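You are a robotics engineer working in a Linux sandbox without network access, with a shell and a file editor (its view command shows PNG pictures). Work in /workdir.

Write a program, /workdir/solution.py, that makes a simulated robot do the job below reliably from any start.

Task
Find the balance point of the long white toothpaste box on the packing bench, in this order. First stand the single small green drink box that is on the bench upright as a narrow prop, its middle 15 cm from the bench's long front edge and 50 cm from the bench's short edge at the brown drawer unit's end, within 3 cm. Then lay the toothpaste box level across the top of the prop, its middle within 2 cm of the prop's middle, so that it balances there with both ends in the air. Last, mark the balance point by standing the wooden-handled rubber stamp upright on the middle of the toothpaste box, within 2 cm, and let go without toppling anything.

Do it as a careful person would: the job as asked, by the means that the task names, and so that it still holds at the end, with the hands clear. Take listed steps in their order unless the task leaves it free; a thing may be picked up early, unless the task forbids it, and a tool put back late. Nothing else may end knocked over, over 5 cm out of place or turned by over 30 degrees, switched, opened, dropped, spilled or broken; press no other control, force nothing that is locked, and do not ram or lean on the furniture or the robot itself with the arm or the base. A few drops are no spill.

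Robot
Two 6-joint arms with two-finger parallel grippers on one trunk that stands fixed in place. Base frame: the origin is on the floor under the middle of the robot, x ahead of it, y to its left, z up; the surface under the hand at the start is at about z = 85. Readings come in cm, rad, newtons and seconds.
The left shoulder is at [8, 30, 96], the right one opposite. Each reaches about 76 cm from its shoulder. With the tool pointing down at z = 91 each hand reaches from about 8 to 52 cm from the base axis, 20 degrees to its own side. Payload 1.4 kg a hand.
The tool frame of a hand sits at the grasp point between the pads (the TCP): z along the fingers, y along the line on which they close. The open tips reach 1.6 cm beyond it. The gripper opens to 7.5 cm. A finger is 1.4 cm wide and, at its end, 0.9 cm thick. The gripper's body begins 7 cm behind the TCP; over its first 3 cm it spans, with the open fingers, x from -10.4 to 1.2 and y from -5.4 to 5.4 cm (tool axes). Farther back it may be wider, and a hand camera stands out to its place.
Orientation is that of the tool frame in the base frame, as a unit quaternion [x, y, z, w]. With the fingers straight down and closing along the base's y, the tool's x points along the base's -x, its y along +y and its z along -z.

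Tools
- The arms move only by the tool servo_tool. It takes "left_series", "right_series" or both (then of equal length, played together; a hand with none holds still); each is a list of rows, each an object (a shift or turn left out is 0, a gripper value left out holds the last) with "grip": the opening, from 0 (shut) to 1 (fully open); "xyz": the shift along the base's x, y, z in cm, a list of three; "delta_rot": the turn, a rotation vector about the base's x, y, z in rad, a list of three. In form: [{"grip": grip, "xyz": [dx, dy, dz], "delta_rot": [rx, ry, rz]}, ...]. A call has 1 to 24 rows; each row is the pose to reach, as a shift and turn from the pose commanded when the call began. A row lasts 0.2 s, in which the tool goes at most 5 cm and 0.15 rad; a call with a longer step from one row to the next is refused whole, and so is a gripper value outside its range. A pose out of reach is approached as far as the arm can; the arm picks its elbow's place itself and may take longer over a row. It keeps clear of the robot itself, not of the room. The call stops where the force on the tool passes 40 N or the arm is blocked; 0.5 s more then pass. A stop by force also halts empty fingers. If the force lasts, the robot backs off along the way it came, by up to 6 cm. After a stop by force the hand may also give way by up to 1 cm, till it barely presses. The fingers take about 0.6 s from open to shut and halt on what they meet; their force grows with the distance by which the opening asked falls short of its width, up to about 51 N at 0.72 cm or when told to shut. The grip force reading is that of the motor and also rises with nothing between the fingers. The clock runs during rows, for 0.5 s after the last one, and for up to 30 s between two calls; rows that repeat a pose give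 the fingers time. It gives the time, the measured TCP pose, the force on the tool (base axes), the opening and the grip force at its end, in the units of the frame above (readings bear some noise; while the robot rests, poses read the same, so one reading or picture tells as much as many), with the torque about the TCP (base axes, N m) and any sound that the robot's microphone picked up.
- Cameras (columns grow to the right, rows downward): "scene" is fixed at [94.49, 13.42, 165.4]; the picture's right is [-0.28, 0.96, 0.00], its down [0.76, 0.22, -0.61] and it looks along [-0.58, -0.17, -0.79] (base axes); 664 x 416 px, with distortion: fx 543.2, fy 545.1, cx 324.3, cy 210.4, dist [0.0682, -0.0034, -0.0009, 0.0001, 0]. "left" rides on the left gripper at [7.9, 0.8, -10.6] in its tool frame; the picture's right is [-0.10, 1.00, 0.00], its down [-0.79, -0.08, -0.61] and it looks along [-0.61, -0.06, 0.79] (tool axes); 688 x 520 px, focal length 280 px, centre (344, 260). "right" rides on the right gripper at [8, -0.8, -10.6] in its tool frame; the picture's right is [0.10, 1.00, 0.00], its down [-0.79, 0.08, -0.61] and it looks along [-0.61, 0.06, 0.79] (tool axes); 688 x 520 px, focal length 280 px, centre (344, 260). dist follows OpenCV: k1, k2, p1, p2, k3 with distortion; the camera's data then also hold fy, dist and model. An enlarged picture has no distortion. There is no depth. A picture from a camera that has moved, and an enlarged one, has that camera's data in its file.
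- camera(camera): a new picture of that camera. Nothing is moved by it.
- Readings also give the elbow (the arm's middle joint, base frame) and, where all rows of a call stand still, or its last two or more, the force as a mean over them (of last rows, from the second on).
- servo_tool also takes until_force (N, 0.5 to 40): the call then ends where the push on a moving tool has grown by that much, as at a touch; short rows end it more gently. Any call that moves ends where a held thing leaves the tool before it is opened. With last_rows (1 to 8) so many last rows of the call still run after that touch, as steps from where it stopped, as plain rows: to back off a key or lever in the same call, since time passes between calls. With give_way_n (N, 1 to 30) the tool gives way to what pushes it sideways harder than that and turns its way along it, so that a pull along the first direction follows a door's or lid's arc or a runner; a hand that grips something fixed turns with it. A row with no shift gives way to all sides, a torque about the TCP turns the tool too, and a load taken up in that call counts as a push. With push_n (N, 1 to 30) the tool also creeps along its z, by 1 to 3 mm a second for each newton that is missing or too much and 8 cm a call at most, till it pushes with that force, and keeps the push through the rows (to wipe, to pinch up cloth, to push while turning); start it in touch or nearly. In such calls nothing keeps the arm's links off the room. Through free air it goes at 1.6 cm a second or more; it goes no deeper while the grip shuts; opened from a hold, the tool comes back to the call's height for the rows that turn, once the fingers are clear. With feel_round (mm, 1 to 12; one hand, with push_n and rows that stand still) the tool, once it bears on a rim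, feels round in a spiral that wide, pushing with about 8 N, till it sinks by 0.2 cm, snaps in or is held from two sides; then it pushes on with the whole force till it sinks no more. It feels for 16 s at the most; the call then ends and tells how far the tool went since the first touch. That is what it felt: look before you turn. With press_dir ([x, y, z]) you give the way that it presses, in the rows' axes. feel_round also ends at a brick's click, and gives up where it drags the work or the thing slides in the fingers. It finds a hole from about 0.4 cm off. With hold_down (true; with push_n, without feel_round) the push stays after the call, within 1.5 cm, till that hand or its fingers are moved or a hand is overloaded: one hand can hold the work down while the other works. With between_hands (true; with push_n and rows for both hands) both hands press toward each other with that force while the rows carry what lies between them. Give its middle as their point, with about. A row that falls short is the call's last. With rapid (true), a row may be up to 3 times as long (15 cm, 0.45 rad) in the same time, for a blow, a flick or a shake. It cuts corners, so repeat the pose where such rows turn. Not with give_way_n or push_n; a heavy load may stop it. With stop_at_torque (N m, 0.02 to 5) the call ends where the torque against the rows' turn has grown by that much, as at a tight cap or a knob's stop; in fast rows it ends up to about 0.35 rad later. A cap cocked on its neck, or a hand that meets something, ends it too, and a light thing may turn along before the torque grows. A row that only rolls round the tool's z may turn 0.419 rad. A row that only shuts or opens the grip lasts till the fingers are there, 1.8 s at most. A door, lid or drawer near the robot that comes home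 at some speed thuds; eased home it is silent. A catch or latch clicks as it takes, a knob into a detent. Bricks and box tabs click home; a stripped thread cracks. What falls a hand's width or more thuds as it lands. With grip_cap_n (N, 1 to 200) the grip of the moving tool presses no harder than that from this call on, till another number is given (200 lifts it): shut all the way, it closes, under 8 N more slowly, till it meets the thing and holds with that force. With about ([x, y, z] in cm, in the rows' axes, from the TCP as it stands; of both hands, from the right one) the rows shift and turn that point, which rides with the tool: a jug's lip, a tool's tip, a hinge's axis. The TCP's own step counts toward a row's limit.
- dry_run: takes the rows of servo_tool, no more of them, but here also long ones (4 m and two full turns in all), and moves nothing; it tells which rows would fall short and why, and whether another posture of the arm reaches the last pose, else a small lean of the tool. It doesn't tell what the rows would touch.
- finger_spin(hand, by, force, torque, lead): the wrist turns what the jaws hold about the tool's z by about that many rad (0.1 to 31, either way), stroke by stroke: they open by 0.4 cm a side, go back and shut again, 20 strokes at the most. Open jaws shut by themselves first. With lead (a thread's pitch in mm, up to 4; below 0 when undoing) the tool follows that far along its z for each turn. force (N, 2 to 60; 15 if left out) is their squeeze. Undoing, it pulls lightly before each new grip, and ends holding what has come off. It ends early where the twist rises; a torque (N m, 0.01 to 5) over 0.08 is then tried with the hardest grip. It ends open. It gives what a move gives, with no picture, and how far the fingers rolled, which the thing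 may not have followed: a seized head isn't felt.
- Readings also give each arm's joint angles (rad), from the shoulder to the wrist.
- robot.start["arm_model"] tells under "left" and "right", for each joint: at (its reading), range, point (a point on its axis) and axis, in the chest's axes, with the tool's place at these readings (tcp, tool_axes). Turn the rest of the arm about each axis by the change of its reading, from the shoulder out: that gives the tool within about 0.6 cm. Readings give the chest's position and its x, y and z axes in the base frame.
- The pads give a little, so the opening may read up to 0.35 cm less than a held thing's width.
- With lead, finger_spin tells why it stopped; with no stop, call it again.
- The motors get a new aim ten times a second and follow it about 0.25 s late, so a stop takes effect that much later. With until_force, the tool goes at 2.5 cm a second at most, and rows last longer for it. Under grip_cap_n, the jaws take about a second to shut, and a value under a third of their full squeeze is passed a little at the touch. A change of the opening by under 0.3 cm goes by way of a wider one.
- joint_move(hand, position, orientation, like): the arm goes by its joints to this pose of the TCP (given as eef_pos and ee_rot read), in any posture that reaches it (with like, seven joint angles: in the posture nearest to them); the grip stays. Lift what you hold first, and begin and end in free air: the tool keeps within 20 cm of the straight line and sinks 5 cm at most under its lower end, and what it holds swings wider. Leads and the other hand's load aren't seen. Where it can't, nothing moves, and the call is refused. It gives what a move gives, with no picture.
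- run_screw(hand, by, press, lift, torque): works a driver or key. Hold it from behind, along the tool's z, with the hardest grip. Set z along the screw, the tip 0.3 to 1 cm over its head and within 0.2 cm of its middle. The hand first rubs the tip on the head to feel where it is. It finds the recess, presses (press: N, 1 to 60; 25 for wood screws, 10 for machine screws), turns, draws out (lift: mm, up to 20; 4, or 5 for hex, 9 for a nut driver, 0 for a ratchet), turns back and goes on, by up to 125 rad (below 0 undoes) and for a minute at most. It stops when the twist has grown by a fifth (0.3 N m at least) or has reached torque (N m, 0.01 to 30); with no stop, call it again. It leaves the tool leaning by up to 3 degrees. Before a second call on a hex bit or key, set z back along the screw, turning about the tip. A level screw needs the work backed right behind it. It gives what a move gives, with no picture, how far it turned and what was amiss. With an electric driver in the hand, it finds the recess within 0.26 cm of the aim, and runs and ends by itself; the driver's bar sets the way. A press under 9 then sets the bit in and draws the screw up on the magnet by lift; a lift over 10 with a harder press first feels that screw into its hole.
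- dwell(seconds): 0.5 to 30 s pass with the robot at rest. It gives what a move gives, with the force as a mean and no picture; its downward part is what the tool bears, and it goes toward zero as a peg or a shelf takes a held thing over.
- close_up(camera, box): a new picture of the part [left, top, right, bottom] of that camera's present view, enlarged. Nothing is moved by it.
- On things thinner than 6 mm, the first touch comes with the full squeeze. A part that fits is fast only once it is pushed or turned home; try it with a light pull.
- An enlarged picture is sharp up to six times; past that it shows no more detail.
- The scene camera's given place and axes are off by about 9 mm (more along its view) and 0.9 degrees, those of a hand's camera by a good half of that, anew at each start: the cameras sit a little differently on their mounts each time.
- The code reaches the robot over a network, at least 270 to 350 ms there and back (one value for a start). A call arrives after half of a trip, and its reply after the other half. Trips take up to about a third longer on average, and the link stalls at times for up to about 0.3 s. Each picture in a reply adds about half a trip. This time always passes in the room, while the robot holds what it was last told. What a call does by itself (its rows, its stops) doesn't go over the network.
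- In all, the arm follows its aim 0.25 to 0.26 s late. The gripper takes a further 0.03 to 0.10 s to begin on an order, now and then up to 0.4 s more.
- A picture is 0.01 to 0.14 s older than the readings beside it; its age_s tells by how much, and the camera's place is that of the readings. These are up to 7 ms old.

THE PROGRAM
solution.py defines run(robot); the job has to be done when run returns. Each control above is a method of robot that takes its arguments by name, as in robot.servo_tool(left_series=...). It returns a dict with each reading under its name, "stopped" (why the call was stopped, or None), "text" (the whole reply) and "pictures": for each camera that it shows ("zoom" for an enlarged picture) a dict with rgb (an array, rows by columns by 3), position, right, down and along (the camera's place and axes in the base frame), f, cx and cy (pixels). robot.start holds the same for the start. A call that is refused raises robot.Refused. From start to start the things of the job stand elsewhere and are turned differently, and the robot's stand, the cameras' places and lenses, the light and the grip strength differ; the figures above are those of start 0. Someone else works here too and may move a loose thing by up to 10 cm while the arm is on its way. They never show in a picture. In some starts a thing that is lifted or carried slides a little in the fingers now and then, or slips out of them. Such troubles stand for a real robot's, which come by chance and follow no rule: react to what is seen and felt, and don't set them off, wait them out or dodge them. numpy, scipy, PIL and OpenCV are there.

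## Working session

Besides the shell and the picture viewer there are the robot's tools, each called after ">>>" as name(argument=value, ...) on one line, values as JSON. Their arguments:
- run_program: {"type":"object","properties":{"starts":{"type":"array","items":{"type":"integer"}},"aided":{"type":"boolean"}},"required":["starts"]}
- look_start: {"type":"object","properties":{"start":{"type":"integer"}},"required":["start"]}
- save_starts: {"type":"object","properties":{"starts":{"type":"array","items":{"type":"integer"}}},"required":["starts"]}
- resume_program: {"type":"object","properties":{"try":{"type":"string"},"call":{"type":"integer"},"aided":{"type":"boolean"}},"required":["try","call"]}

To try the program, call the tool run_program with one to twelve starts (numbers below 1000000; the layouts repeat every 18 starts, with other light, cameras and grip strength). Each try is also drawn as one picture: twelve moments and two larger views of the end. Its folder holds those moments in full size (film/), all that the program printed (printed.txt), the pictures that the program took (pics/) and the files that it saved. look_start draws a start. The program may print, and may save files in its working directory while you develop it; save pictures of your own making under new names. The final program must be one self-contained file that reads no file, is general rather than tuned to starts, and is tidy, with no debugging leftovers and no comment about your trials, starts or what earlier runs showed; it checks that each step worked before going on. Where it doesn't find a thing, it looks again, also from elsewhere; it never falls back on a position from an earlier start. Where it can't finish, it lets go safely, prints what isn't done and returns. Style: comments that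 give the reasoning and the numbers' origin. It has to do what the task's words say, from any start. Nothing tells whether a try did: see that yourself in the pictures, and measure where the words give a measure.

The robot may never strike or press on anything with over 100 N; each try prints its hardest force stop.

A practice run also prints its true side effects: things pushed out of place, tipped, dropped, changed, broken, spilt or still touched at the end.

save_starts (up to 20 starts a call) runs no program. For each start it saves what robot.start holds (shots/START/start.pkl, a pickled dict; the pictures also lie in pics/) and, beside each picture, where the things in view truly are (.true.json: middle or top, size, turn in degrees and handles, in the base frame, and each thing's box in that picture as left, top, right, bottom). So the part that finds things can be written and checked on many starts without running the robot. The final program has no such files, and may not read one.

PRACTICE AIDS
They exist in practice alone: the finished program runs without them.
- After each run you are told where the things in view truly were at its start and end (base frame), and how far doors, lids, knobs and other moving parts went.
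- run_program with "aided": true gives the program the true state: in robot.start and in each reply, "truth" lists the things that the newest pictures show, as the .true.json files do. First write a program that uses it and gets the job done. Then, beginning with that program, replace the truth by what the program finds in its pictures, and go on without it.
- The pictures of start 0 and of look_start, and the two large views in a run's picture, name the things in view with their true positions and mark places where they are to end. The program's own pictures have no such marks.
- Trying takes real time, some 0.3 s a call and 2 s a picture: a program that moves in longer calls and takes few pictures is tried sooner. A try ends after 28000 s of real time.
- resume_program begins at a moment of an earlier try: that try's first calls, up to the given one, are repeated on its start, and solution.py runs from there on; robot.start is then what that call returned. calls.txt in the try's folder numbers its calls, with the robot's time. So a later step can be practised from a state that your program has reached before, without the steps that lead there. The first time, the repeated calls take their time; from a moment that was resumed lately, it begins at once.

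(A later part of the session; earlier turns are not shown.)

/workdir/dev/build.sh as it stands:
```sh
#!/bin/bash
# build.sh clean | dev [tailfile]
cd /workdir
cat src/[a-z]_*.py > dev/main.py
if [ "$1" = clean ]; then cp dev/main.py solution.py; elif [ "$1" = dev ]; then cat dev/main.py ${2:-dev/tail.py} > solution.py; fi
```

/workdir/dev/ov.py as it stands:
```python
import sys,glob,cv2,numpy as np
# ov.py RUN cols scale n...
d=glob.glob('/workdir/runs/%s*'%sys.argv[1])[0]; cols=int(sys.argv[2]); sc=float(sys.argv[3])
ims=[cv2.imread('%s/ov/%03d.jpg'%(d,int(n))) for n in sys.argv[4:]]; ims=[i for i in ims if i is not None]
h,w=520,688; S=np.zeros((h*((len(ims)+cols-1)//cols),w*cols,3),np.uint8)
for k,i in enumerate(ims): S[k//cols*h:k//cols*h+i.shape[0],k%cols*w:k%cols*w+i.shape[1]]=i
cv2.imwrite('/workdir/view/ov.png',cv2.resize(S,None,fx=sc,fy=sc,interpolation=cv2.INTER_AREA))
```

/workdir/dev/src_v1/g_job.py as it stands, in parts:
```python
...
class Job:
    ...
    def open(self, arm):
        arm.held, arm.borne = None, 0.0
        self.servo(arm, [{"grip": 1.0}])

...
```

>>> run_program(starts=[300,301,302,303,304,305,306,307,308])

```text
start 300: the program ran to its end; ended at 394 s after 211 calls; force stops 0; side effects: none; picture: runs/025_start300/film.png
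truly, at the start (base frame, cm): barley tea drink box middle [59.9, -10.2, 91.2], turned -177.0 degrees; packing bench top [72.5, -26.0, 85.0], turned -90.0 degrees; toothpaste box middle [52.5, 13.5, 86.9], turned 120.0 degrees; rubber stamp middle [37.7, -15.7, 88.9], turned 60.0 degrees; scale power switch middle [63.9, -36.2, 87.2], turned to -9.0 degrees (shut -9.0, open 9.0); bench scale tare button middle [63.9, -47.5, 86.9], slid to -0.0 (shut 0.0, open 0.2); pink tampon box middle [70.5, 16.0, 90.0], turned -87.0 degrees; bench scale middle [72.5, -42.0, 85.9], turned -90.0 degrees; goods-in card middle [70.5, -60.5, 85.0], turned -87.0 degrees; pink tampon box middle [72.0, 0.0, 90.0], turned -99.0 degrees
truly, at the end (base frame, cm): barley tea drink box middle [50.1, -0.8, 91.2]; packing bench top [72.5, -26.0, 85.0], turned -90.0 degrees; toothpaste box middle [50.2, -0.5, 99.3], turned 164.0 degrees; rubber stamp middle [50.3, -0.4, 105.1], turned 2.0 degrees; scale power switch middle [63.9, -36.2, 87.2], turned to -9.0 degrees (shut -9.0, open 9.0); bench scale tare button middle [63.9, -47.5, 86.9], slid to -0.0 (shut 0.0, open 0.2); bench scale middle [72.5, -42.0, 85.9], turned -90.0 degrees
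truly, parts that move: scale power switch turns from -9 (shut) to 9 (open) degrees: -9 at the start, -9 to -9 on the way, -9 at the end; bench scale tare button slides from 0 (shut) to 2 (open) mm: -0 at the start, -0 to -0 on the way, -0 at the end; reader power switch turns from -9 (shut) to 9 (open) degrees: -9 at the start, -9 to -9 on the way, -9 at the end; reader clear key slides from 0 (shut) to 3 (open) mm: -0 at the start, -0 to -0 on the way, -0 at the end; printer power switch turns from -9 (shut) to 9 (open) degrees: -9 at the start, -9 to -9 on the way, -9 at the end
Done: the toothpaste box balances on the prop, and the stamp stands on its middle.

start 301: the program ran to its end; ended at 395 s after 187 calls; force stops 0; side effects: none; picture: runs/025_start301/film.png
truly, at the start (base frame, cm): barley tea drink box middle [55.9, 2.1, 91.2], turned -156.0 degrees; packing bench top [67.5, -16.0, 85.0], turned -90.0 degrees; toothpaste box middle [50.7, 26.8, 86.9], turned -154.0 degrees; rubber stamp middle [35.1, -1.5, 88.9], turned -48.0 degrees; scale power switch middle [58.9, -26.2, 87.2], turned to -9.0 degrees (shut -9.0, open 9.0); bench scale middle [67.5, -32.0, 85.9], turned -90.0 degrees; goods-in card middle [65.5, -50.5, 85.0], turned -87.0 degrees; pink tampon box middle [65.5, 26.0, 90.0], turned -87.0 degrees; pink tampon box middle [67.0, 10.0, 90.0], turned -99.0 degrees
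truly, at the end (base frame, cm): barley tea drink box middle [45.0, 9.3, 91.2]; packing bench top [67.5, -16.0, 85.0], turned -90.0 degrees; toothpaste box middle [45.1, 9.4, 99.3], turned 132.0 degrees; rubber stamp middle [45.1, 9.2, 105.1], turned -48.0 degrees; bench scale tare button middle [58.9, -37.5, 86.9], slid to -0.0 (shut 0.0, open 0.2); scale power switch middle [58.9, -26.2, 87.2], turned to -9.0 degrees (shut -9.0, open 9.0); pink tampon box middle [65.5, 26.0, 90.0], turned -87.0 degrees; bench scale middle [67.5, -32.0, 85.9], turned -90.0 degrees; goods-in card middle [65.5, -50.5, 85.0], turned -87.0 degrees; yellow pad pack middle [74.0, 42.0, 90.4], turned -76.0 degrees
truly, parts that move: scale power switch turns from -9 (shut) to 9 (open) degrees: -9 at the start, -9 to -9 on the way, -9 at the end; bench scale tare button slides from 0 (shut) to 2 (open) mm: -0 at the start, -0 to -0 on the way, -0 at the end; reader power switch turns from -9 (shut) to 9 (open) degrees: -9 at the start, -9 to -9 on the way, -9 at the end; reader clear key slides from 0 (shut) to 3 (open) mm: -0 at the start, -0 to -0 on the way, -0 at the end; printer power switch turns from -9 (shut) to 9 (open) degrees: -9 at the start, -9 to -9 on the way, -9 at the end
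Done: the toothpaste box balances on the prop, and the stamp stands on its middle.

start 302: the program ran to its end; ended at 481 s after 224 calls; force stops 0; side effects: none; picture: runs/025_start302/film.png
truly, at the start (base frame, cm): barley tea drink box middle [54.4, 4.3, 91.2], turned 97.0 degrees; packing bench top [67.5, -16.0, 85.0], turned -90.0 degrees; toothpaste box middle [47.5, 26.4, 86.9], turned -71.0 degrees; rubber stamp middle [41.2, -2.2, 88.9], turned -151.0 degrees; scale power switch middle [58.9, -26.2, 87.2], turned to -9.0 degrees (shut -9.0, open 9.0); bench scale middle [67.5, -32.0, 85.9], turned -90.0 degrees; goods-in card middle [65.5, -50.5, 85.0], turned -87.0 degrees; pink tampon box middle [65.5, 26.0, 90.0], turned -87.0 degrees; pink tampon box middle [67.0, 10.0, 90.0], turned -99.0 degrees
truly, at the end (base frame, cm): barley tea drink box middle [45.1, 8.6, 91.2]; packing bench top [67.5, -16.0, 85.0], turned -90.0 degrees; toothpaste box middle [45.3, 8.0, 99.3], turned 4.0 degrees; rubber stamp middle [45.5, 8.2, 105.1], turned 177.0 degrees; scale power switch middle [58.9, -26.2, 87.2], turned to -9.0 degrees (shut -9.0, open 9.0); pink tampon box middle [65.5, 26.0, 90.0], turned -87.0 degrees; bench scale middle [67.5, -32.0, 85.9], turned -90.0 degrees; yellow pad pack middle [74.0, 42.0, 90.4], turned -76.0 degrees
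truly, parts that move: scale power switch turns from -9 (shut) to 9 (open) degrees: -9 at the start, -9 to -9 on the way, -9 at the end; bench scale tare button slides from 0 (shut) to 2 (open) mm: -0 at the start, -0 to -0 on the way, -0 at the end; reader power switch turns from -9 (shut) to 9 (open) degrees: -9 at the start, -9 to -9 on the way, -9 at the end; reader clear key slides from 0 (shut) to 3 (open) mm: -0 at the start, -0 to -0 on the way, -0 at the end
Setback: the toothpaste box is not where it was
Done: the toothpaste box balances on the prop, and the stamp stands on its middle.

start 303: the program ran to its end; ended at 467 s after 235 calls; force stops 0; side effects: none; picture: runs/025_start303/film.png
truly, at the start (base frame, cm): barley tea drink box middle [52.5, -4.4, 91.2], turned -137.0 degrees; toothpaste box middle [47.5, 12.1, 86.9], turned -140.0 degrees; rubber stamp middle [41.5, -9.5, 88.9], turned -69.0 degrees; pink tampon box middle [65.5, 16.0, 90.0], turned -87.0 degrees; bench scale middle [67.5, -42.0, 85.9], turned -90.0 degrees; yellow pad pack middle [74.0, 32.0, 90.4], turned -76.0 degrees; goods-in card middle [65.5, -60.5, 85.0], turned -87.0 degrees; pink tampon box middle [67.0, 0.0, 90.0], turned -99.0 degrees; yellow pad pack middle [79.0, 14.0, 90.4], turned -95.0 degrees
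truly, at the end (base frame, cm): barley tea drink box middle [45.0, -0.5, 91.2]; packing bench top [67.5, -26.0, 85.0], turned -90.0 degrees; toothpaste box middle [44.9, -0.3, 99.3], turned 131.0 degrees; rubber stamp middle [44.8, -0.5, 105.1], turned -54.0 degrees; bench scale middle [67.5, -42.0, 85.9], turned -90.0 degrees; pink tampon box middle [65.5, 16.0, 90.0], turned -87.0 degrees; yellow pad pack middle [74.0, 32.0, 90.4], turned -76.0 degrees
truly, parts that move: scale power switch turns from -9 (shut) to 9 (open) degrees: -9 at the start, -9 to -9 on the way, -9 at the end; bench scale tare button slides from 0 (shut) to 2 (open) mm: -0 at the start, -0 to -0 on the way, -0 at the end; reader power switch turns from -9 (shut) to 9 (open) degrees: -9 at the start, -9 to -9 on the way, -9 at the end
Setback: a pose is out of the left arm's reach
Done: the toothpaste box balances on the prop, and the stamp stands on its middle.

start 304: the program ran to its end; ended at 787 s after 374 calls; force stops 0; side effects: none; picture: runs/025_start304/film.png
truly, at the start (base frame, cm): barley tea drink box middle [59.8, -5.3, 91.2], turned 125.0 degrees; toothpaste box middle [51.9, 25.2, 86.9], turned 62.0 degrees; rubber stamp middle [37.1, -2.9, 88.9], turned 10.0 degrees; scale power switch middle [58.9, -26.2, 87.2], turned to -9.0 degrees (shut -9.0, open 9.0); pink tampon box middle [65.5, 26.0, 90.0], turned -87.0 degrees; bench scale middle [67.5, -32.0, 85.9], turned -90.0 degrees; goods-in card middle [65.5, -50.5, 85.0], turned -87.0 degrees; pink tampon box middle [67.0, 10.0, 90.0], turned -99.0 degrees; yellow pad pack middle [74.0, 42.0, 90.4], turned -76.0 degrees; yellow pad pack middle [79.0, 24.0, 90.4], turned -95.0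 degrees
truly, at the end (base frame, cm): barley tea drink box middle [45.5, 8.9, 91.2]; packing bench top [67.5, -16.0, 85.0], turned -90.0 degrees; toothpaste box middle [45.4, 9.1, 99.3], turned -57.0 degrees; rubber stamp middle [45.5, 9.0, 105.1], turned -33.0 degrees; bench scale tare button middle [58.9, -37.5, 86.9], slid to -0.0 (shut 0.0, open 0.2); scale power switch middle [58.9, -26.2, 87.2], turned to -9.0 degrees (shut -9.0, open 9.0); pink tampon box middle [65.5, 26.0, 90.0], turned -87.0 degrees; bench scale middle [67.5, -32.0, 85.9], turned -90.0 degrees; goods-in card middle [65.5, -50.5, 85.0], turned -87.0 degrees
truly, parts that move: scale power switch turns from -9 (shut) to 9 (open) degrees: -9 at the start, -9 to -9 on the way, -9 at the end; bench scale tare button slides from 0 (shut) to 2 (open) mm: -0 at the start, -0 to -0 on the way, -0 at the end; printer power switch turns from -9 (shut) to 9 (open) degrees: -9 at the start, -9 to -9 on the way, -9 at the end; reader power switch turns from -9 (shut) to 9 (open) degrees: -9 at the start, -9 to -9 on the way, -9 at the end; reader clear key slides from 0 (shut) to 3 (open) mm: -0 at the start, -0 to -0 on the way, -0 at the end; printer lid latch slides from 0 (shut) to 7 (open) mm: -0 at the start, -0 to -0 on the way, -0 at the end; print key slides from 0 (shut) to 3 (open) mm: -0 at the start, -0 to -0 on the way, -0 at the end
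Setback: the drink box slid in the fingers
Setback: the drink box slid in the fingers
Setback: the toothpaste box slid in the fingers
Done: the toothpaste box balances on the prop, and the stamp stands on its middle.

start 305: the program ran to its end; ended at 799 s after 368 calls; force stops 0; side effects: none; picture: runs/025_start305/film.png
truly, at the start (base frame, cm): barley tea drink box middle [59.2, -19.0, 91.2], turned 105.0 degrees; packing bench top [72.5, -26.0, 85.0], turned -90.0 degrees; toothpaste box middle [54.7, 15.0, 86.9], turned -130.0 degrees; rubber stamp middle [48.4, -12.5, 88.9], turned 148.0 degrees; pink tampon box middle [70.5, 16.0, 90.0], turned -87.0 degrees; bench scale middle [72.5, -42.0, 85.9], turned -90.0 degrees; yellow pad pack middle [79.0, 32.0, 90.4], turned -76.0 degrees; goods-in card middle [70.5, -60.5, 85.0], turned -87.0 degrees; pink tampon box middle [72.0, 0.0, 90.0], turned -99.0 degrees
truly, at the end (base frame, cm): barley tea drink box middle [50.3, -0.3, 91.2]; packing bench top [72.5, -26.0, 85.0], turned -90.0 degrees; toothpaste box middle [50.1, -0.5, 99.3], turned 140.0 degrees; rubber stamp middle [50.1, -0.8, 105.1], turned 146.0 degrees; scale power switch middle [63.9, -36.2, 87.2], turned to -9.0 degrees (shut -9.0, open 9.0); bench scale tare button middle [63.9, -47.5, 86.9], slid to -0.0 (shut 0.0, open 0.2); bench scale middle [72.5, -42.0, 85.9], turned -90.0 degrees; pink tampon box middle [70.5, 16.0, 90.0], turned -87.0 degrees
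truly, parts that move: scale power switch turns from -9 (shut) to 9 (open) degrees: -9 at the start, -9 to -9 on the way, -9 at the end; bench scale tare button slides from 0 (shut) to 2 (open) mm: -0 at the start, -0 to -0 on the way, -0 at the end; printer power switch turns from -9 (shut) to 9 (open) degrees: -9 at the start, -9 to -9 on the way, -9 at the end; reader power switch turns from -9 (shut) to 9 (open) degrees: -9 at the start, -9 to -9 on the way, -9 at the end; reader clear key slides from 0 (shut) to 3 (open) mm: -0 at the start, -0 to -0 on the way, -0 at the end; printer lid latch slides from 0 (shut) to 7 (open) mm: -0 at the start, -0 to -0 on the way, -0 at the end; print key slides from 0 (shut) to 3 (open) mm: -0 at the start, -0 to -0 on the way, -0 at the end
Setback: the stamp is not seen in the fingers
Setback: the stamp is not seen in the fingers
Done: the toothpaste box balances on the prop, and the stamp stands on its middle.

start 306: the program ran to its end; ended at 433 s after 218 calls; force stops 0; side effects: none; picture: runs/025_start306/film.png
truly, at the start (base frame, cm): barley tea drink box middle [61.1, -1.9, 91.2], turned -176.0 degrees; packing bench top [72.5, -26.0, 85.0], turned -90.0 degrees; toothpaste box middle [55.5, 14.1, 86.9], turned 4.0 degrees; rubber stamp middle [50.4, -16.7, 88.9], turned 60.0 degrees; scale power switch middle [63.9, -36.2, 87.2], turned to -9.0 degrees (shut -9.0, open 9.0); bench scale tare button middle [63.9, -47.5, 86.9], slid to -0.0 (shut 0.0, open 0.2); pink tampon box middle [70.5, 16.0, 90.0], turned -87.0 degrees; bench scale middle [72.5, -42.0, 85.9], turned -90.0 degrees; goods-in card middle [70.5, -60.5, 85.0], turned -87.0 degrees; pink tampon box middle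 [72.0, 0.0, 90.0], turned -99.0 degrees
truly, at the end (base frame, cm): barley tea drink box middle [49.7, -1.2, 91.2]; packing bench top [72.5, -26.0, 85.0], turned -90.0 degrees; toothpaste box middle [49.7, -1.5, 99.3], turned -10.0 degrees; rubber stamp middle [49.8, -1.4, 105.1], turned -3.0 degrees; scale power switch middle [63.9, -36.2, 87.2], turned to -9.0 degrees (shut -9.0, open 9.0); bench scale tare button middle [63.9, -47.5, 86.9], slid to -0.0 (shut 0.0, open 0.2); bench scale middle [72.5, -42.0, 85.9], turned -90.0 degrees; pink tampon box middle [70.5, 16.0, 90.0], turned -87.0 degrees
truly, parts that move: scale power switch turns from -9 (shut) to 9 (open) degrees: -9 at the start, -9 to -9 on the way, -9 at the end; bench scale tare button slides from 0 (shut) to 2 (open) mm: -0 at the start, -0 to -0 on the way, -0 at the end; reader power switch turns from -9 (shut) to 9 (open) degrees: -9 at the start, -9 to -9 on the way, -9 at the end; reader clear key slides from 0 (shut) to 3 (open) mm: -0 at the start, -0 to -0 on the way, -0 at the end
Done: the toothpaste box balances on the prop, and the stamp stands on its middle.

start 307: the program ran to its end; ended at 368 s after 185 calls; force stops 0; side effects: none; picture: runs/025_start307/film.png
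truly, at the start (base frame, cm): barley tea drink box middle [57.1, 2.4, 91.2], turned 43.0 degrees; toothpaste box middle [52.4, 21.4, 86.9], turned -46.0 degrees; rubber stamp middle [48.4, -15.8, 88.9], turned 4.0 degrees; pink tampon box middle [65.5, 21.0, 90.0], turned -87.0 degrees; bench scale middle [67.5, -37.0, 85.9], turned -90.0 degrees; yellow pad pack middle [74.0, 37.0, 90.4], turned -76.0 degrees; goods-in card middle [65.5, -55.5, 85.0], turned -87.0 degrees; pink tampon box middle [67.0, 5.0, 90.0], turned -99.0 degrees; yellow pad pack middle [79.0, 19.0, 90.4], turned -95.0 degrees
truly, at the end (base frame, cm): barley tea drink box middle [45.4, 4.0, 91.2]; packing bench top [67.5, -21.0, 85.0], turned -90.0 degrees; toothpaste box middle [45.7, 3.9, 99.3], turned 14.0 degrees; rubber stamp middle [45.8, 4.1, 105.1], turned -4.0 degrees; scale power switch middle [58.9, -31.2, 87.2], turned to -9.0 degrees (shut -9.0, open 9.0); pink tampon box middle [65.5, 21.0, 90.0], turned -87.0 degrees; bench scale middle [67.5, -37.0, 85.9], turned -90.0 degrees; yellow pad pack middle [74.0, 37.0, 90.4], turned -76.0 degrees
truly, parts that move: scale power switch turns from -9 (shut) to 9 (open) degrees: -9 at the start, -9 to -9 on the way, -9 at the end; bench scale tare button slides from 0 (shut) to 2 (open) mm: -0 at the start, -0 to -0 on the way, -0 at the end; reader power switch turns from -9 (shut) to 9 (open) degrees: -9 at the start, -9 to -9 on the way, -9 at the end; reader clear key slides from 0 (shut) to 3 (open) mm: -0 at the start, -0 to -0 on the way, -0 at the end; printer power switch turns from -9 (shut) to 9 (open) degrees: -9 at the start, -9 to -9 on the way, -9 at the end
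Done: the toothpaste box balances on the prop, and the stamp stands on its middle.

start 308: the program ran to its end; ended at 362 s after 186 calls; force stops 0; side effects: none; picture: runs/025_start308/film.png
truly, at the start (base frame, cm): barley tea drink box middle [62.5, -17.2, 91.2], turned -13.0 degrees; packing bench top [72.5, -26.0, 85.0], turned -90.0 degrees; toothpaste box middle [55.2, 13.7, 86.9], turned 162.0 degrees; rubber stamp middle [43.1, -25.1, 88.9], turned 39.0 degrees; scale power switch middle [63.9, -36.2, 87.2], turned to -9.0 degrees (shut -9.0, open 9.0); pink tampon box middle [70.5, 16.0, 90.0], turned -87.0 degrees; bench scale tare button middle [63.9, -47.5, 86.9], slid to -0.0 (shut 0.0, open 0.2); bench scale middle [72.5, -42.0, 85.9], turned -90.0 degrees; pink tampon box middle [72.0, 0.0, 90.0], turned -99.0 degrees
truly, at the end (base frame, cm): barley tea drink box middle [50.1, -1.0, 91.2]; packing bench top [72.5, -26.0, 85.0], turned -90.0 degrees; toothpaste box middle [50.1, -1.1, 99.3], turned 163.0 degrees; rubber stamp middle [50.2, -1.6, 105.1], turned -5.0 degrees; scale power switch middle [63.9, -36.2, 87.2], turned to -9.0 degrees (shut -9.0, open 9.0); bench scale tare button middle [63.9, -47.5, 86.9], slid to -0.0 (shut 0.0, open 0.2); bench scale middle [72.5, -42.0, 85.9], turned -90.0 degrees
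truly, parts that move: scale power switch turns from -9 (shut) to 9 (open) degrees: -9 at the start, -9 to -9 on the way, -9 at the end; bench scale tare button slides from 0 (shut) to 2 (open) mm: -0 at the start, -0 to -0 on the way, -0 at the end; reader power switch turns from -9 (shut) to 9 (open) degrees: -9 at the start, -9 to -9 on the way, -9 at the end; printer power switch turns from -9 (shut) to 9 (open) degrees: -9 at the start, -9 to -9 on the way, -9 at the end; reader clear key slides from 0 (shut) to 3 (open) mm: -0 at the start, -0 to -0 on the way, -0 at the end; printer lid latch slides from 0 (shut) to 7 (open) mm: -0 at the start, -0 to -0 on the way, -0 at the end; print key slides from 0 (shut) to 3 (open) mm: -0 at the start, -0 to -0 on the way, -0 at the end
Done: the toothpaste box balances on the prop, and the stamp stands on its middle.
```

```bash
cd /workdir; ls runs/025_start305 runs/025_start305/pics | head -20; ls runs/025_start305/pics | wc -l; sed -n '170,215p' runs/025_start305/calls.txt | cut -c1-140; cat dev/replay.py | head -50
```

```text
runs/025_start305:
calls.txt
film
film.png
pics
printed.txt
solution.py

runs/025_start305/pics:
000_left.json
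000_left.png
000_right.json
000_right.png
000_scene.json
000_scene.png
007_scene.json
007_scene.png
008_zoom.json
008_zoom.png
009_zoom.json
430
170 338.7 s close_up
171 339.3 s close_up
172 348.0 s servo_tool
173 349.0 s servo_tool
174 350.1 s servo_tool
175 350.5 s camera
176 351.1 s close_up
177 351.6 s close_up
178 360.8 s servo_tool
179 362.1 s servo_tool
180 362.4 s camera
181 363.1 s close_up
182 363.6 s close_up
183 374.2 s servo_tool
184 375.5 s servo_tool
185 375.9 s close_up
186 376.4 s camera
187 377.1 s close_up
188 379.8 s camera
189 380.4 s close_up
190 381.0 s close_up
191 391.9 s servo_tool
192 395.4 s servo_tool
193 395.8 s camera
194 396.4 s close_up
195 397.0 s close_up
196 404.8 s servo_tool
197 405.1 s camera
198 405.7 s close_up
199 406.3 s close_up
200 414.2 s servo_tool
201 415.3 s servo_tool
202 415.6 s camera
203 416.3 s close_up
204 416.9 s close_up
205 424.8 s servo_tool
206 425.9 s servo_tool
207 426.9 s servo_tool
208 428.0 s servo_tool
209 429.1 s servo_tool
210 429.4 s camera
211 430.1 s close_up
212 430.7 s close_up
213 442.4 s servo_tool
214 444.9 s servo_tool
215 445.3 s close_up
"""Serve a logged try to a program again. Pictures are looked up by stop and camera; servo calls advance."""
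import pickle, glob, os, re
import numpy as np, cv2
class End(Exception): pass
class Replay:
    class Refused(Exception): pass
    def __init__(s, run, upto=10**9):
        s.dir = glob.glob('/workdir/runs/' + run)[0]; s.upto = upto
        f = open(s.dir + '/log.pkl', 'rb'); s.log = []
        while len(s.log) <= upto:
            try: s.log.append(pickle.load(f))
            except EOFError: break
        files = sorted((p for p in glob.glob(s.dir + '/pics/*.png') if not os.path.basename(p).startswith('000_')), key=lambda p: int(os.path.basename(p).split('_')[0]))
        s.files = dict(zip([n for n, e in enumerate(s.log) if n and e[2]['pictures']], files))
        s.start = s.log[0][2]
        for k, p in s.start['pictures'].items(): p['rgb'] = cv2.imread('%s/pics/000_%s.png' % (s.dir, k))[..., ::-1].copy()
        s.n = 0
    def reply(s, n):
        r = dict(s.log[n][2]); r['pictures'] = {k: dict(p, rgb=cv2.imread(s.files[n])[..., ::-1].copy()) for k, p in r['pictures'].items()}
        return r
    def servo_tool(s, **kw):
        s.n += 1
        while s.n < len(s.log) and s.log[s.n][0] != 'servo_tool': s.n += 1
        if s.n >= len(s.log): raise End
        return s.reply(s.n)
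    def picture(s, name, camera):
        a = s.n
        while s.log[a][0] not in ('servo_tool', 'start'): a -= 1
        b = s.n + 1
        while b < len(s.log) and s.log[b][0] != 'servo_tool': b += 1
        if s.n + 1 >= len(s.log): raise End
        order = list(range(s.n + 1, b)) + list(range(s.n, a, -1))
        c = [n for n in order if s.log[n][1].get('camera') == camera]
        c = [n for n in c if s.log[n][0] == name] or c
        if not c: raise End
        s.n = max(s.n, c[0]); r = s.reply(c[0]); p = list(r['pictures'].values())[0]
        r['pictures'] = {'zoom' if name == 'close_up' else camera: p}
        return r
    def camera(s, camera): return s.picture('camera', camera)
    def close_up(s, camera, box): return s.picture('close_up', camera)
def load(path):
    g = {'__name__': 'prog'}; exec(compile(open(path).read(), path, 'exec'), g); return g
```

View /workdir/runs/025_start305/film.png

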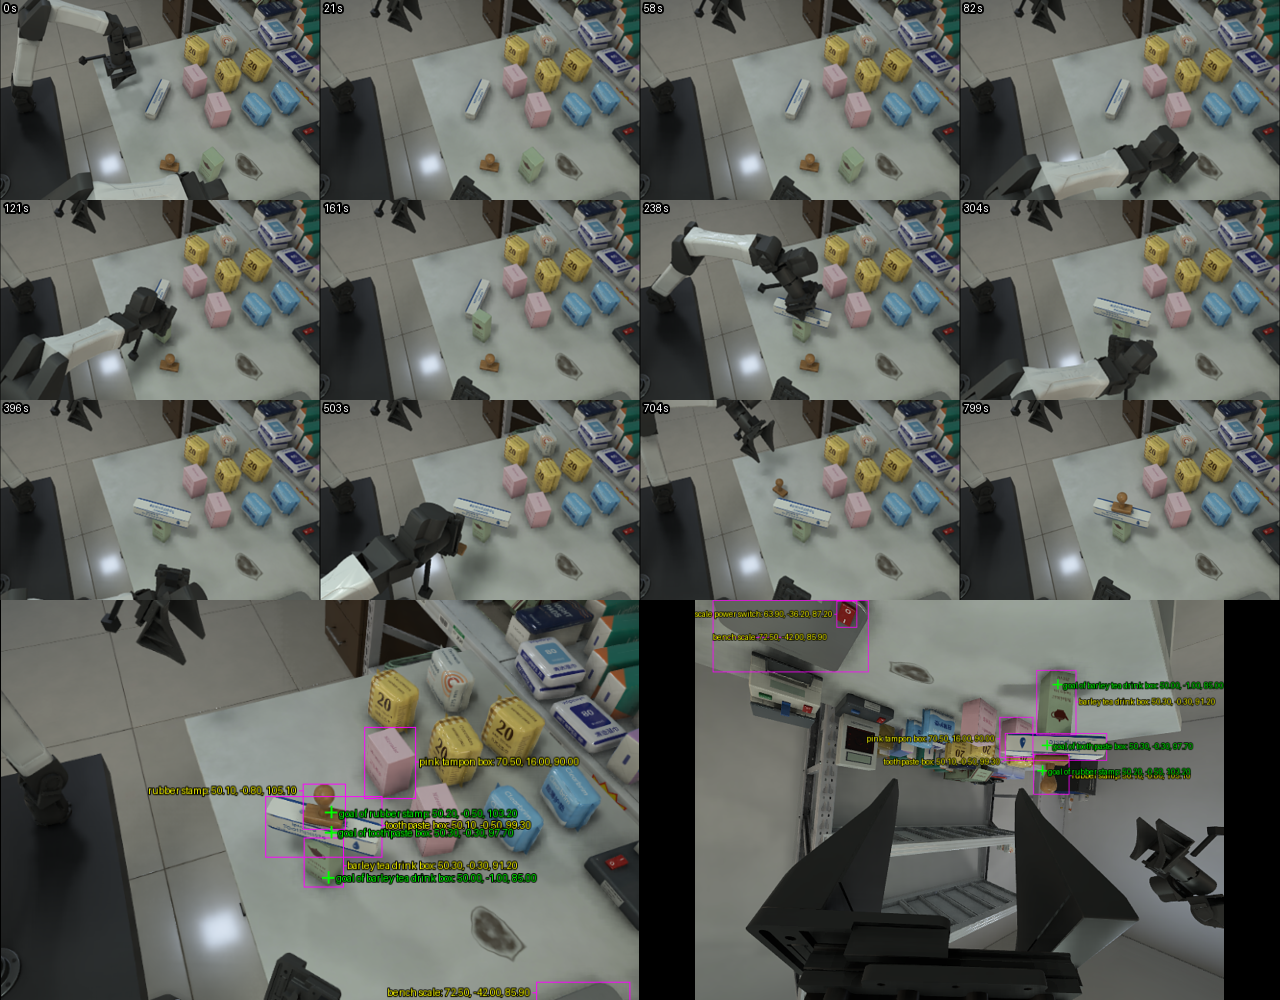

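```bash
cd /workdir; sed -n '150,170p' runs/025_start305/calls.txt | tr '\n' ';'; echo; ls runs/025_start305/pics | grep png | awk -F_ '$1>=155 && $1<=178' | tr '\n' ' '
cat > dev/pics.py <<'EOF'
import sys,glob,cv2,numpy as np
d='/workdir/runs/'+sys.argv[1]; cols=int(sys.argv[2]); sc=float(sys.argv[3]); ims=[]
for n in sys.argv[4:]:
    for p in glob.glob('%s/pics/%03d_*.png'%(d,int(n))):
        i=cv2.imread(p); cv2.putText(i,p.split('/')[-1],(3,20),0,.7,(80,80,255),2); ims.append(i)
h,w=520,688; S=np.zeros((h*((len(ims)+cols-1)//cols),w*cols,3),np.uint8)
for k,i in enumerate(ims): S[k//cols*h:k//cols*h+min(h,i.shape[0]),k%cols*w:k%cols*w+min(w,i.shape[1])]=i[:h,:w]
cv2.imwrite('/workdir/view/ov.png',cv2.resize(S,None,fx=sc,fy=sc,interpolation=cv2.INTER_AREA))
EOF
```

```text
150 301.0 s close_up;151 301.6 s close_up;152 304.1 s servo_tool;153 304.5 s camera;154 305.1 s close_up;155 305.7 s close_up;156 310.4 s servo_tool;157 312.1 s servo_tool;158 313.4 s servo_tool;159 313.7 s camera;160 314.3 s close_up;161 314.9 s close_up;162 323.7 s servo_tool;163 326.4 s servo_tool;164 326.8 s camera;165 327.4 s close_up;166 328.0 s close_up;167 336.5 s servo_tool;168 337.8 s servo_tool;169 338.1 s camera;170 338.7 s close_up;
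156_left.png 157_zoom.png 158_zoom.png 163_zoom.png 164_zoom.png 165_zoom.png 169_right.png 170_zoom.png 171_zoom.png 173_right.png 174_zoom.png 175_zoom.png 177_right.png 178_zoom.png 
```

```bash
cd /workdir; ls runs/025_start305/pics | grep png | awk -F_ '$1>=169 && $1<=212' | tr '\n' ' '; python - <<'EOF'
import glob,os
d='/workdir/runs/025_start305'
calls=[l.split() for l in open(d+'/calls.txt') if l[0].isdigit()]
pc=[c for c in calls if c[3] in('camera','close_up')]
files=sorted(os.path.basename(p) for p in glob.glob(d+'/pics/*.png') if '/000_' not in p)
print(len(pc),len(files))
print([(c[0],f) for c,f in zip(pc,files) if 157<=int(c[0])<=192])
EOF
```

```text
169_right.png 170_zoom.png 171_zoom.png 173_right.png 174_zoom.png 175_zoom.png 177_right.png 178_zoom.png 179_zoom.png 182_right.png 183_zoom.png 184_zoom.png 188_right.png 189_zoom.png 190_zoom.png 194_right.png 195_zoom.png 196_zoom.png 199_right.png 200_zoom.png 201_zoom.png 206_right.png 207_zoom.png 208_zoom.png 211_right.png 212_zoom.png 212 212
[('159', '188_right.png'), ('160', '189_zoom.png'), ('161', '190_zoom.png'), ('164', '194_right.png'), ('165', '195_zoom.png'), ('166', '196_zoom.png'), ('169', '199_right.png'), ('170', '200_zoom.png'), ('171', '201_zoom.png'), ('175', '206_right.png'), ('176', '207_zoom.png'), ('177', '208_zoom.png'), ('180', '211_right.png'), ('181', '212_zoom.png'), ('182', '213_zoom.png'), ('185', '217_zoom.png'), ('186', '218_right.png'), ('187', '219_zoom.png'), ('188', '220_right.png'), ('189', '221_zoom.png'), ('190', '222_zoom.png')]
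```

```bash
cd /workdir; python dev/pics.py 025_start305 3 0.7 194 195 196 199 200 201 211 212 213
```

```text
(no output)
```

View /workdir/view/ov.png

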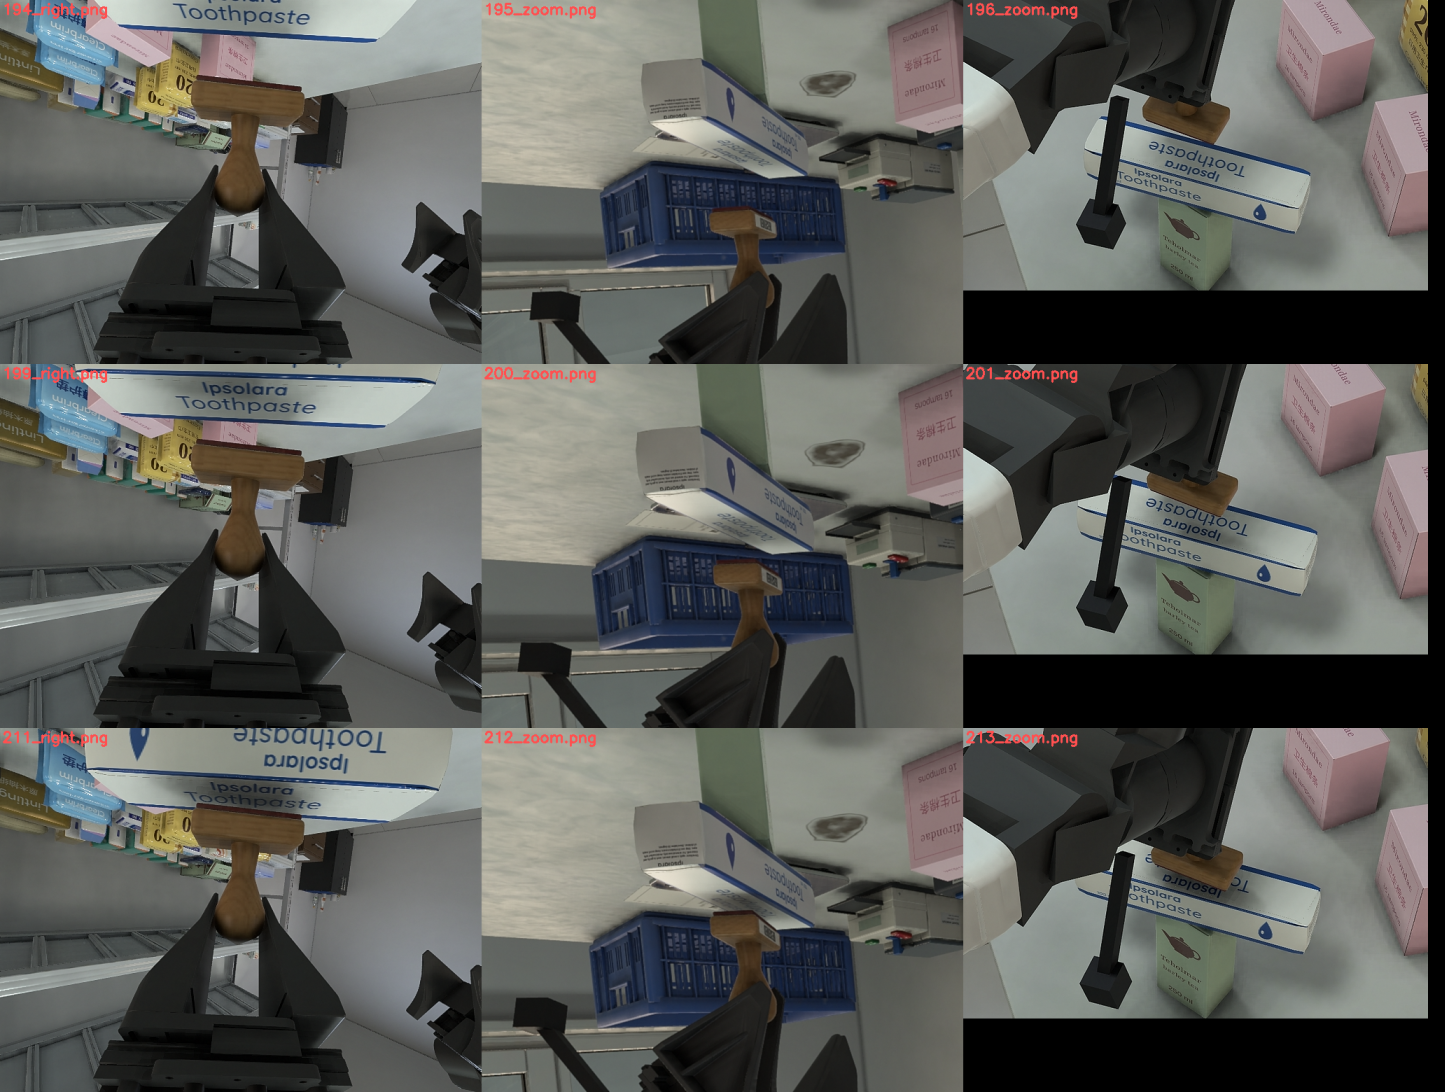

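```bash
cd /workdir; cp solution.py dev/clean_v9.py; dev/build.sh dev
```

```text
(no output)
```

>>> run_program(starts=[305,303], aided=true)

```text
start 305: the program ran to its end; ended at 408 s after 193 calls; force stops 0; side effects: none; picture: runs/026_start305/film.png
truly, at the start (base frame, cm): barley tea drink box middle [59.2, -19.0, 91.2], turned 105.0 degrees; packing bench top [72.5, -26.0, 85.0], turned -90.0 degrees; toothpaste box middle [54.7, 15.0, 86.9], turned -130.0 degrees; rubber stamp middle [48.4, -12.5, 88.9], turned 148.0 degrees; pink tampon box middle [70.5, 16.0, 90.0], turned -87.0 degrees; bench scale middle [72.5, -42.0, 85.9], turned -90.0 degrees; yellow pad pack middle [79.0, 32.0, 90.4], turned -76.0 degrees; goods-in card middle [70.5, -60.5, 85.0], turned -87.0 degrees; pink tampon box middle [72.0, 0.0, 90.0], turned -99.0 degrees
truly, at the end (base frame, cm): barley tea drink box middle [50.2, -0.6, 91.2]; packing bench top [72.5, -26.0, 85.0], turned -90.0 degrees; toothpaste box middle [49.9, -0.5, 99.3], turned 140.0 degrees; rubber stamp middle [50.1, -0.3, 105.1], turned 134.0 degrees; scale power switch middle [63.9, -36.2, 87.2], turned to -9.0 degrees (shut -9.0, open 9.0); bench scale middle [72.5, -42.0, 85.9], turned -90.0 degrees; pink tampon box middle [70.5, 16.0, 90.0], turned -87.0 degrees
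truly, parts that move: scale power switch turns from -9 (shut) to 9 (open) degrees: -9 at the start, -9 to -9 on the way, -9 at the end; bench scale tare button slides from 0 (shut) to 2 (open) mm: -0 at the start, -0 to -0 on the way, -0 at the end; printer power switch turns from -9 (shut) to 9 (open) degrees: -9 at the start, -9 to -9 on the way, -9 at the end; reader power switch turns from -9 (shut) to 9 (open) degrees: -9 at the start, -9 to -9 on the way, -9 at the end; reader clear key slides from 0 (shut) to 3 (open) mm: -0 at the start, -0 to -0 on the way, -0 at the end; printer lid latch slides from 0 (shut) to 7 (open) mm: -0 at the start, -0 to -0 on the way, -0 at the end; print key slides from 0 (shut) to 3 (open) mm: -0 at the start, -0 to -0 on the way, -0 at the end
Done: the toothpaste box balances on the prop, and the stamp stands on its middle.
calls 193 cpu 191

start 303: the program ran to its end; ended at 519 s after 232 calls; force stops 0; side effects: none; picture: runs/026_start303/film.png
truly, at the start (base frame, cm): barley tea drink box middle [52.5, -4.4, 91.2], turned -137.0 degrees; toothpaste box middle [47.5, 12.1, 86.9], turned -140.0 degrees; rubber stamp middle [41.5, -9.5, 88.9], turned -69.0 degrees; pink tampon box middle [65.5, 16.0, 90.0], turned -87.0 degrees; bench scale middle [67.5, -42.0, 85.9], turned -90.0 degrees; yellow pad pack middle [74.0, 32.0, 90.4], turned -76.0 degrees; goods-in card middle [65.5, -60.5, 85.0], turned -87.0 degrees; pink tampon box middle [67.0, 0.0, 90.0], turned -99.0 degrees; yellow pad pack middle [79.0, 14.0, 90.4], turned -95.0 degrees
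truly, at the end (base frame, cm): barley tea drink box middle [44.9, -0.9, 91.2]; packing bench top [67.5, -26.0, 85.0], turned -90.0 degrees; toothpaste box middle [45.2, -0.8, 99.3], turned -135.0 degrees; rubber stamp middle [45.3, -0.6, 105.1], turned -128.0 degrees; bench scale middle [67.5, -42.0, 85.9], turned -90.0 degrees; pink tampon box middle [65.5, 16.0, 90.0], turned -87.0 degrees; yellow pad pack middle [74.0, 32.0, 90.4], turned -76.0 degrees
truly, parts that move: scale power switch turns from -9 (shut) to 9 (open) degrees: -9 at the start, -9 to -9 on the way, -9 at the end; bench scale tare button slides from 0 (shut) to 2 (open) mm: -0 at the start, -0 to -0 on the way, -0 at the end; reader power switch turns from -9 (shut) to 9 (open) degrees: -9 at the start, -9 to -9 on the way, -9 at the end
Setback: the toothpaste box is not where it was
Setback: the toothpaste box is not where it was
Done: the toothpaste box balances on the prop, and the stamp stands on its middle.
calls 232 cpu 251
```

```bash
cd /workdir; cp dev/clean_v9.py solution.py; awk '/PLAN stamp/{f=1} f' runs/026_start305/trace.txt | grep -vE "reach|emblem" | cut -c1-175; echo; awk '/PLAN tooth/{f=1} /PLAN stamp/{f=0} f' runs/026_start303/trace.txt | grep -vE "reach" | cut -c1-160 | head -60
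```

```text
[130 256s] PLAN stamp right cost 0.3 tilt 55 to [ 49.75  -0.43 101.35]
[134 268s]   relocate stamp (47.9 -12.7 88.9 y148 l0.2) r0.94 true [48.4, -12.5, 88.9] y148.0 t0 err [-0.54 -0.22  0.  ]
[138 274s]   relocate stamp (48.1 -12.4 88.9 y146 l0.1) r0.81 l0.77 true [48.4, -12.5, 88.9] y148.0 t0 err [-0.26  0.12 -0.  ]
[142 280s]   relocate stamp (48.2 -12.3 88.9 y148 l0.0) r0.79 true [48.4, -12.5, 88.9] y148.0 t0 err [-0.18  0.22 -0.01]
[147 285s]   relocate stamp (48.3 -12.3 88.9 y150 l0.1) r0.79 true [48.4, -12.5, 88.9] y148.0 t0 err [-0.13  0.22 -0.  ]
[152 294s]   held (48.4 -12.6 91.5 y147 l2.0) r0.89 l0.64 grasp [1.77 0.03 1.46] true [48.3, -12.4, 91.6] y148.0 t1 err [ 0.06 -0.21 -0.14]
[152 294s]   slid 0.32
[152 294s] picked width 3.00
[157 310s]   held (49.2 -0.5 109.7 y133 l1.6) r0.88 l0.63 grasp [1.81 0.01 1.28] true [49.1, -0.2, 109.8] y133.0 t3 err [ 0.1  -0.3  -0.14]
[164 327s]   held (49.9 -0.1 107.2 y130 l1.5) r0.87 l0.80 grasp [1.79 0.01 1.39] true [49.9, -0.2, 107.3] y131.0 t1 err [-0.05  0.11 -0.06]
[169 339s]   held (49.7 -0.2 107.5 y133 l1.6) r0.89 l0.54 grasp [ 1.81 -0.    1.24] true [49.6, -0.3, 107.6] y133.0 t2 err [ 0.05  0.07 -0.06]
[169 339s]   lined up 2.5 [-0.13  0.24  2.29]
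[173 353s]   held (49.9 -0.9 106.5 y131 l2.1) r0.87 l0.77 grasp [1.77 0.01 1.38] true [49.9, -0.9, 106.5] y132.0 t2 err [ 0.01  0.05 -0.  ]
[177 365s]   held (49.8 -0.4 106.1 y132 l0.7) r0.88 l0.61 grasp [ 1.8  -0.01  1.25] true [49.7, -0.3, 106.1] y133.0 t3 err [ 0.07 -0.05  0.05]
[177 365s]   lined up 1.0 [-0.05  0.12  0.9 ]
[180 380s]   lowered gap -0.08
[184 382s]   held (49.9 -0.4 105.2 y133 l1.1) r0.88 l0.58 grasp [ 1.81 -0.01  1.29] true [49.9, -0.4, 105.2] y134.0 t5 err [ 0.04  0.03 -0.03]
[189 397s] review 
        drink box (50.1 -0.6 91.3 y121 l0.3) n19 true [50.2, -0.6, 91.2] yNone tNone err [-0.12  0.01  0.13] 
        toothpaste box (49.8 -0.4 99.4 y140 l0.6) n23 true [49.9, -0.5, 99.3] y140.0 t0 err [-0.07  0.09  0.12] 
        stamp (50.1 -0.2 105.2 y133 l0.4) n2 true [50.1, -0.3, 105.1] y134.0 t0 err [0.02 0.1  0.08] [49.86 -0.84 85.  ]
[193 406s] review 
        drink box (50.1 -0.6 91.3 y120 l0.3) n22 true [50.2, -0.6, 91.2] yNone tNone err [-0.15 -0.02  0.14] 
        toothpaste box (49.8 -0.4 99.4 y140 l0.7) n26 true [49.9, -0.5, 99.3] y140.0 t0 err [-0.08  0.06  0.1 ] 
        stamp (50.1 -0.2 105.1 y133 l0.6) n5 true [50.1, -0.3, 105.1] y134.0 t0 err [-0.03  0.14 -0.01] [49.84 -0.85 85.  ]

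[ 76 143s] PLAN toothpaste box left cost 9.0 tilt 30 to [43.69 -1.31 97.53]
[ 81 157s]   relocate toothpaste box (46.4 11.7 86.9 y-141 l0.2) l0.92 r0.76 s0.91 true [47.5, 12.1, 86.9] y-140.0 t0 err [-1.07 -0.36 -0.01]
[ 85 164s]   relocate toothpaste box FAILED
[ 85 164s] SETBACK the toothpaste box is not where it was
[ 97 164s]   relocate toothpaste box (39.6 12.8 86.9 y38 l0.3) l0.89 r0.87 s0.81 true [40.8, 12.9, 86.9] y-142.0 t0 err [-1.21 -0.13 -0.02]
[ 97 164s]      emblem [0.0, 0.0, -0.0, 0.0]
[ 97 164s] review 
        drink box (43.6 -1.2 91.3 y44 l0.2) n5 true [44.9, -0.9, 91.2] yNone tNone err [-1.27 -0.26  0.08] 
        toothpaste box (39.6 12.8 86.9 y38 l0.3) n3 true [40.8, 12.9, 86.9] y-142.0 t0 err [-1.21 -0.13 -0.02] 
        stamp (40.2 -9.9 88.8 y111 l0.3) n17 true [41.5, -9.5, 88.9] y-69.0 t0 err [-1.32 -0.37 -0.11] [43.66 -1.06 85.  ]
[ 99 219s] PLAN toothpaste box right cost 3.0 tilt 45 to [43.63 -1.16 97.54]
[104 236s]   relocate toothpaste box (39.7 12.7 86.9 y-143 l0.2) r0.88 l0.86 s0.90 true [40.8, 12.9, 86.9] y-142.0 t0 err [-1.13 -0.15  0.  ]
[104 236s] SETBACK the toothpaste box is not where it was
[107 236s] review 
        drink box (43.7 -1.2 91.3 y44 l0.2) n7 true [44.9, -0.9, 91.2] yNone tNone err [-1.25 -0.25  0.08] 
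        toothpaste box (39.7 12.7 86.9 y-143 l0.2) n6 true [40.8, 12.9, 86.9] y-142.0 t0 err [-1.1  -0.23  0.02] 
        stamp (40.2 -9.9 88.8 y111 l0.3) n19 true [41.5, -9.5, 88.9] y-69.0 t0 err [-1.3  -0.36 -0.12] [43.69 -1.05 85.  ]
[109 251s] PLAN toothpaste box right cost 3.4 tilt 30 to [43.65 -1.15 97.54]
[114 267s]   relocate toothpaste box (39.7 12.7 86.9 y-142 l0.2) r0.88 l0.87 s0.88 true [40.8, 12.9, 86.9] y-142.0 t0 err [-1.11 -0.2   0.01]
[118 276s]   relocate toothpaste box (39.7 12.8 86.9 y-142 l0.1) r0.86 l0.88 s0.89 true [40.8, 12.9, 86.9] y-142.0 t0 err [-1.1  -0.13  0.02]
[122 282s]   relocate toothpaste box (39.7 12.8 86.9 y-142 l0.1) r0.87 l0.85 s0.89 true [40.8, 12.9, 86.9] y-142.0 t0 err [-1.08 -0.1   0.01]
[127 288s]   relocate toothpaste box (39.8 12.9 86.9 y-142 l0.1) r0.91 l0.85 s0.82 true [40.8, 12.9, 86.9] y-142.0 t0 err [-1.05 -0.    0.02]
[131 294s]   relocate toothpaste box (39.8 12.9 86.9 y-142 l0.1) r0.90 l0.85 s0.74 true [40.8, 12.9, 86.9] y-142.0 t0 err [-1.04  0.04  0.02]
[137 305s]   held (39.8 12.8 90.2 y-142 l1.7) r0.89 l0.85 s0.81 grasp [ 0.35 -0.02  0.25] true [40.8, 12.8, 90.1] y-142.0 t0 err [-0.97  0.04  0.12]
[137 305s]   slid 0.02
[137 305s] picked width 4.07
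[142 317s]   held (43.6 -0.9 101.7 y-142 l2.7) r0.90 l0.82 s0.88 grasp [ 0.44 -0.03  0.53] true [44.7, -0.9, 101.5] y-142.0 t2 err [-1.09 -0.    0.24]
[147 323s]   held (43.9 -1.3 101.9 y-143 l0.4) r0.83 l0.82 s0.89 grasp [ 0.58 -0.08  0.29] true [45.0, -1.2, 101.7] y-142.0 t0 err [-1.09 -0.06  0.21]
[147 323s]   lined up 2.5 [ 0.14 -0.28  2.47]
[151 329s]   held (43.8 -1.0 100.5 y-142 l0.3) r0.92 l0.81 s0.87 grasp [0.65 0.   0.46] true [44.8, -0.9, 100.3] y-142.0 t0 err [-1.02 -0.13  0.2 ]
[151 329s]   lined up 1.0 [ 0.01 -0.06  1.06]
[154 336s]   lowered gap 0.03
[158 338s]   held (43.7 -0.9 99.4 y-142 l1.5) r0.92 l0.83 s0.84 grasp [ 0.55 -0.    0.52] true [44.8, -0.9, 99.3] y-142.0 t1 err [-1.07  0.01  0.15]
[164 348s] review 
        drink box (43.8 -1.0 91.3 y44 l0.3) n17 true [44.9, -0.9, 91.2] yNone tNone err [-1.14 -0.08  0.08] 
        toothpaste box (43.7 -1.0 99.4 y-142 l1.3) n3 true [44.8, -0.9, 99.3] y-142.0 t0 err [-1.09 -0.08  0.1 ] 
        stamp (40.3 -9.7 88.8 y112 l0.4) n29 true [41.5, -9.5, 88.9] y-69.0 t0 err [-1.18 -0.2  -0.12] [43.8  -0.88 85.  ]
```

```bash
cd /workdir; python dev/ov.py 026_start303 3 0.75 95 96 97 102 103 104
```

```text
(no output)
```

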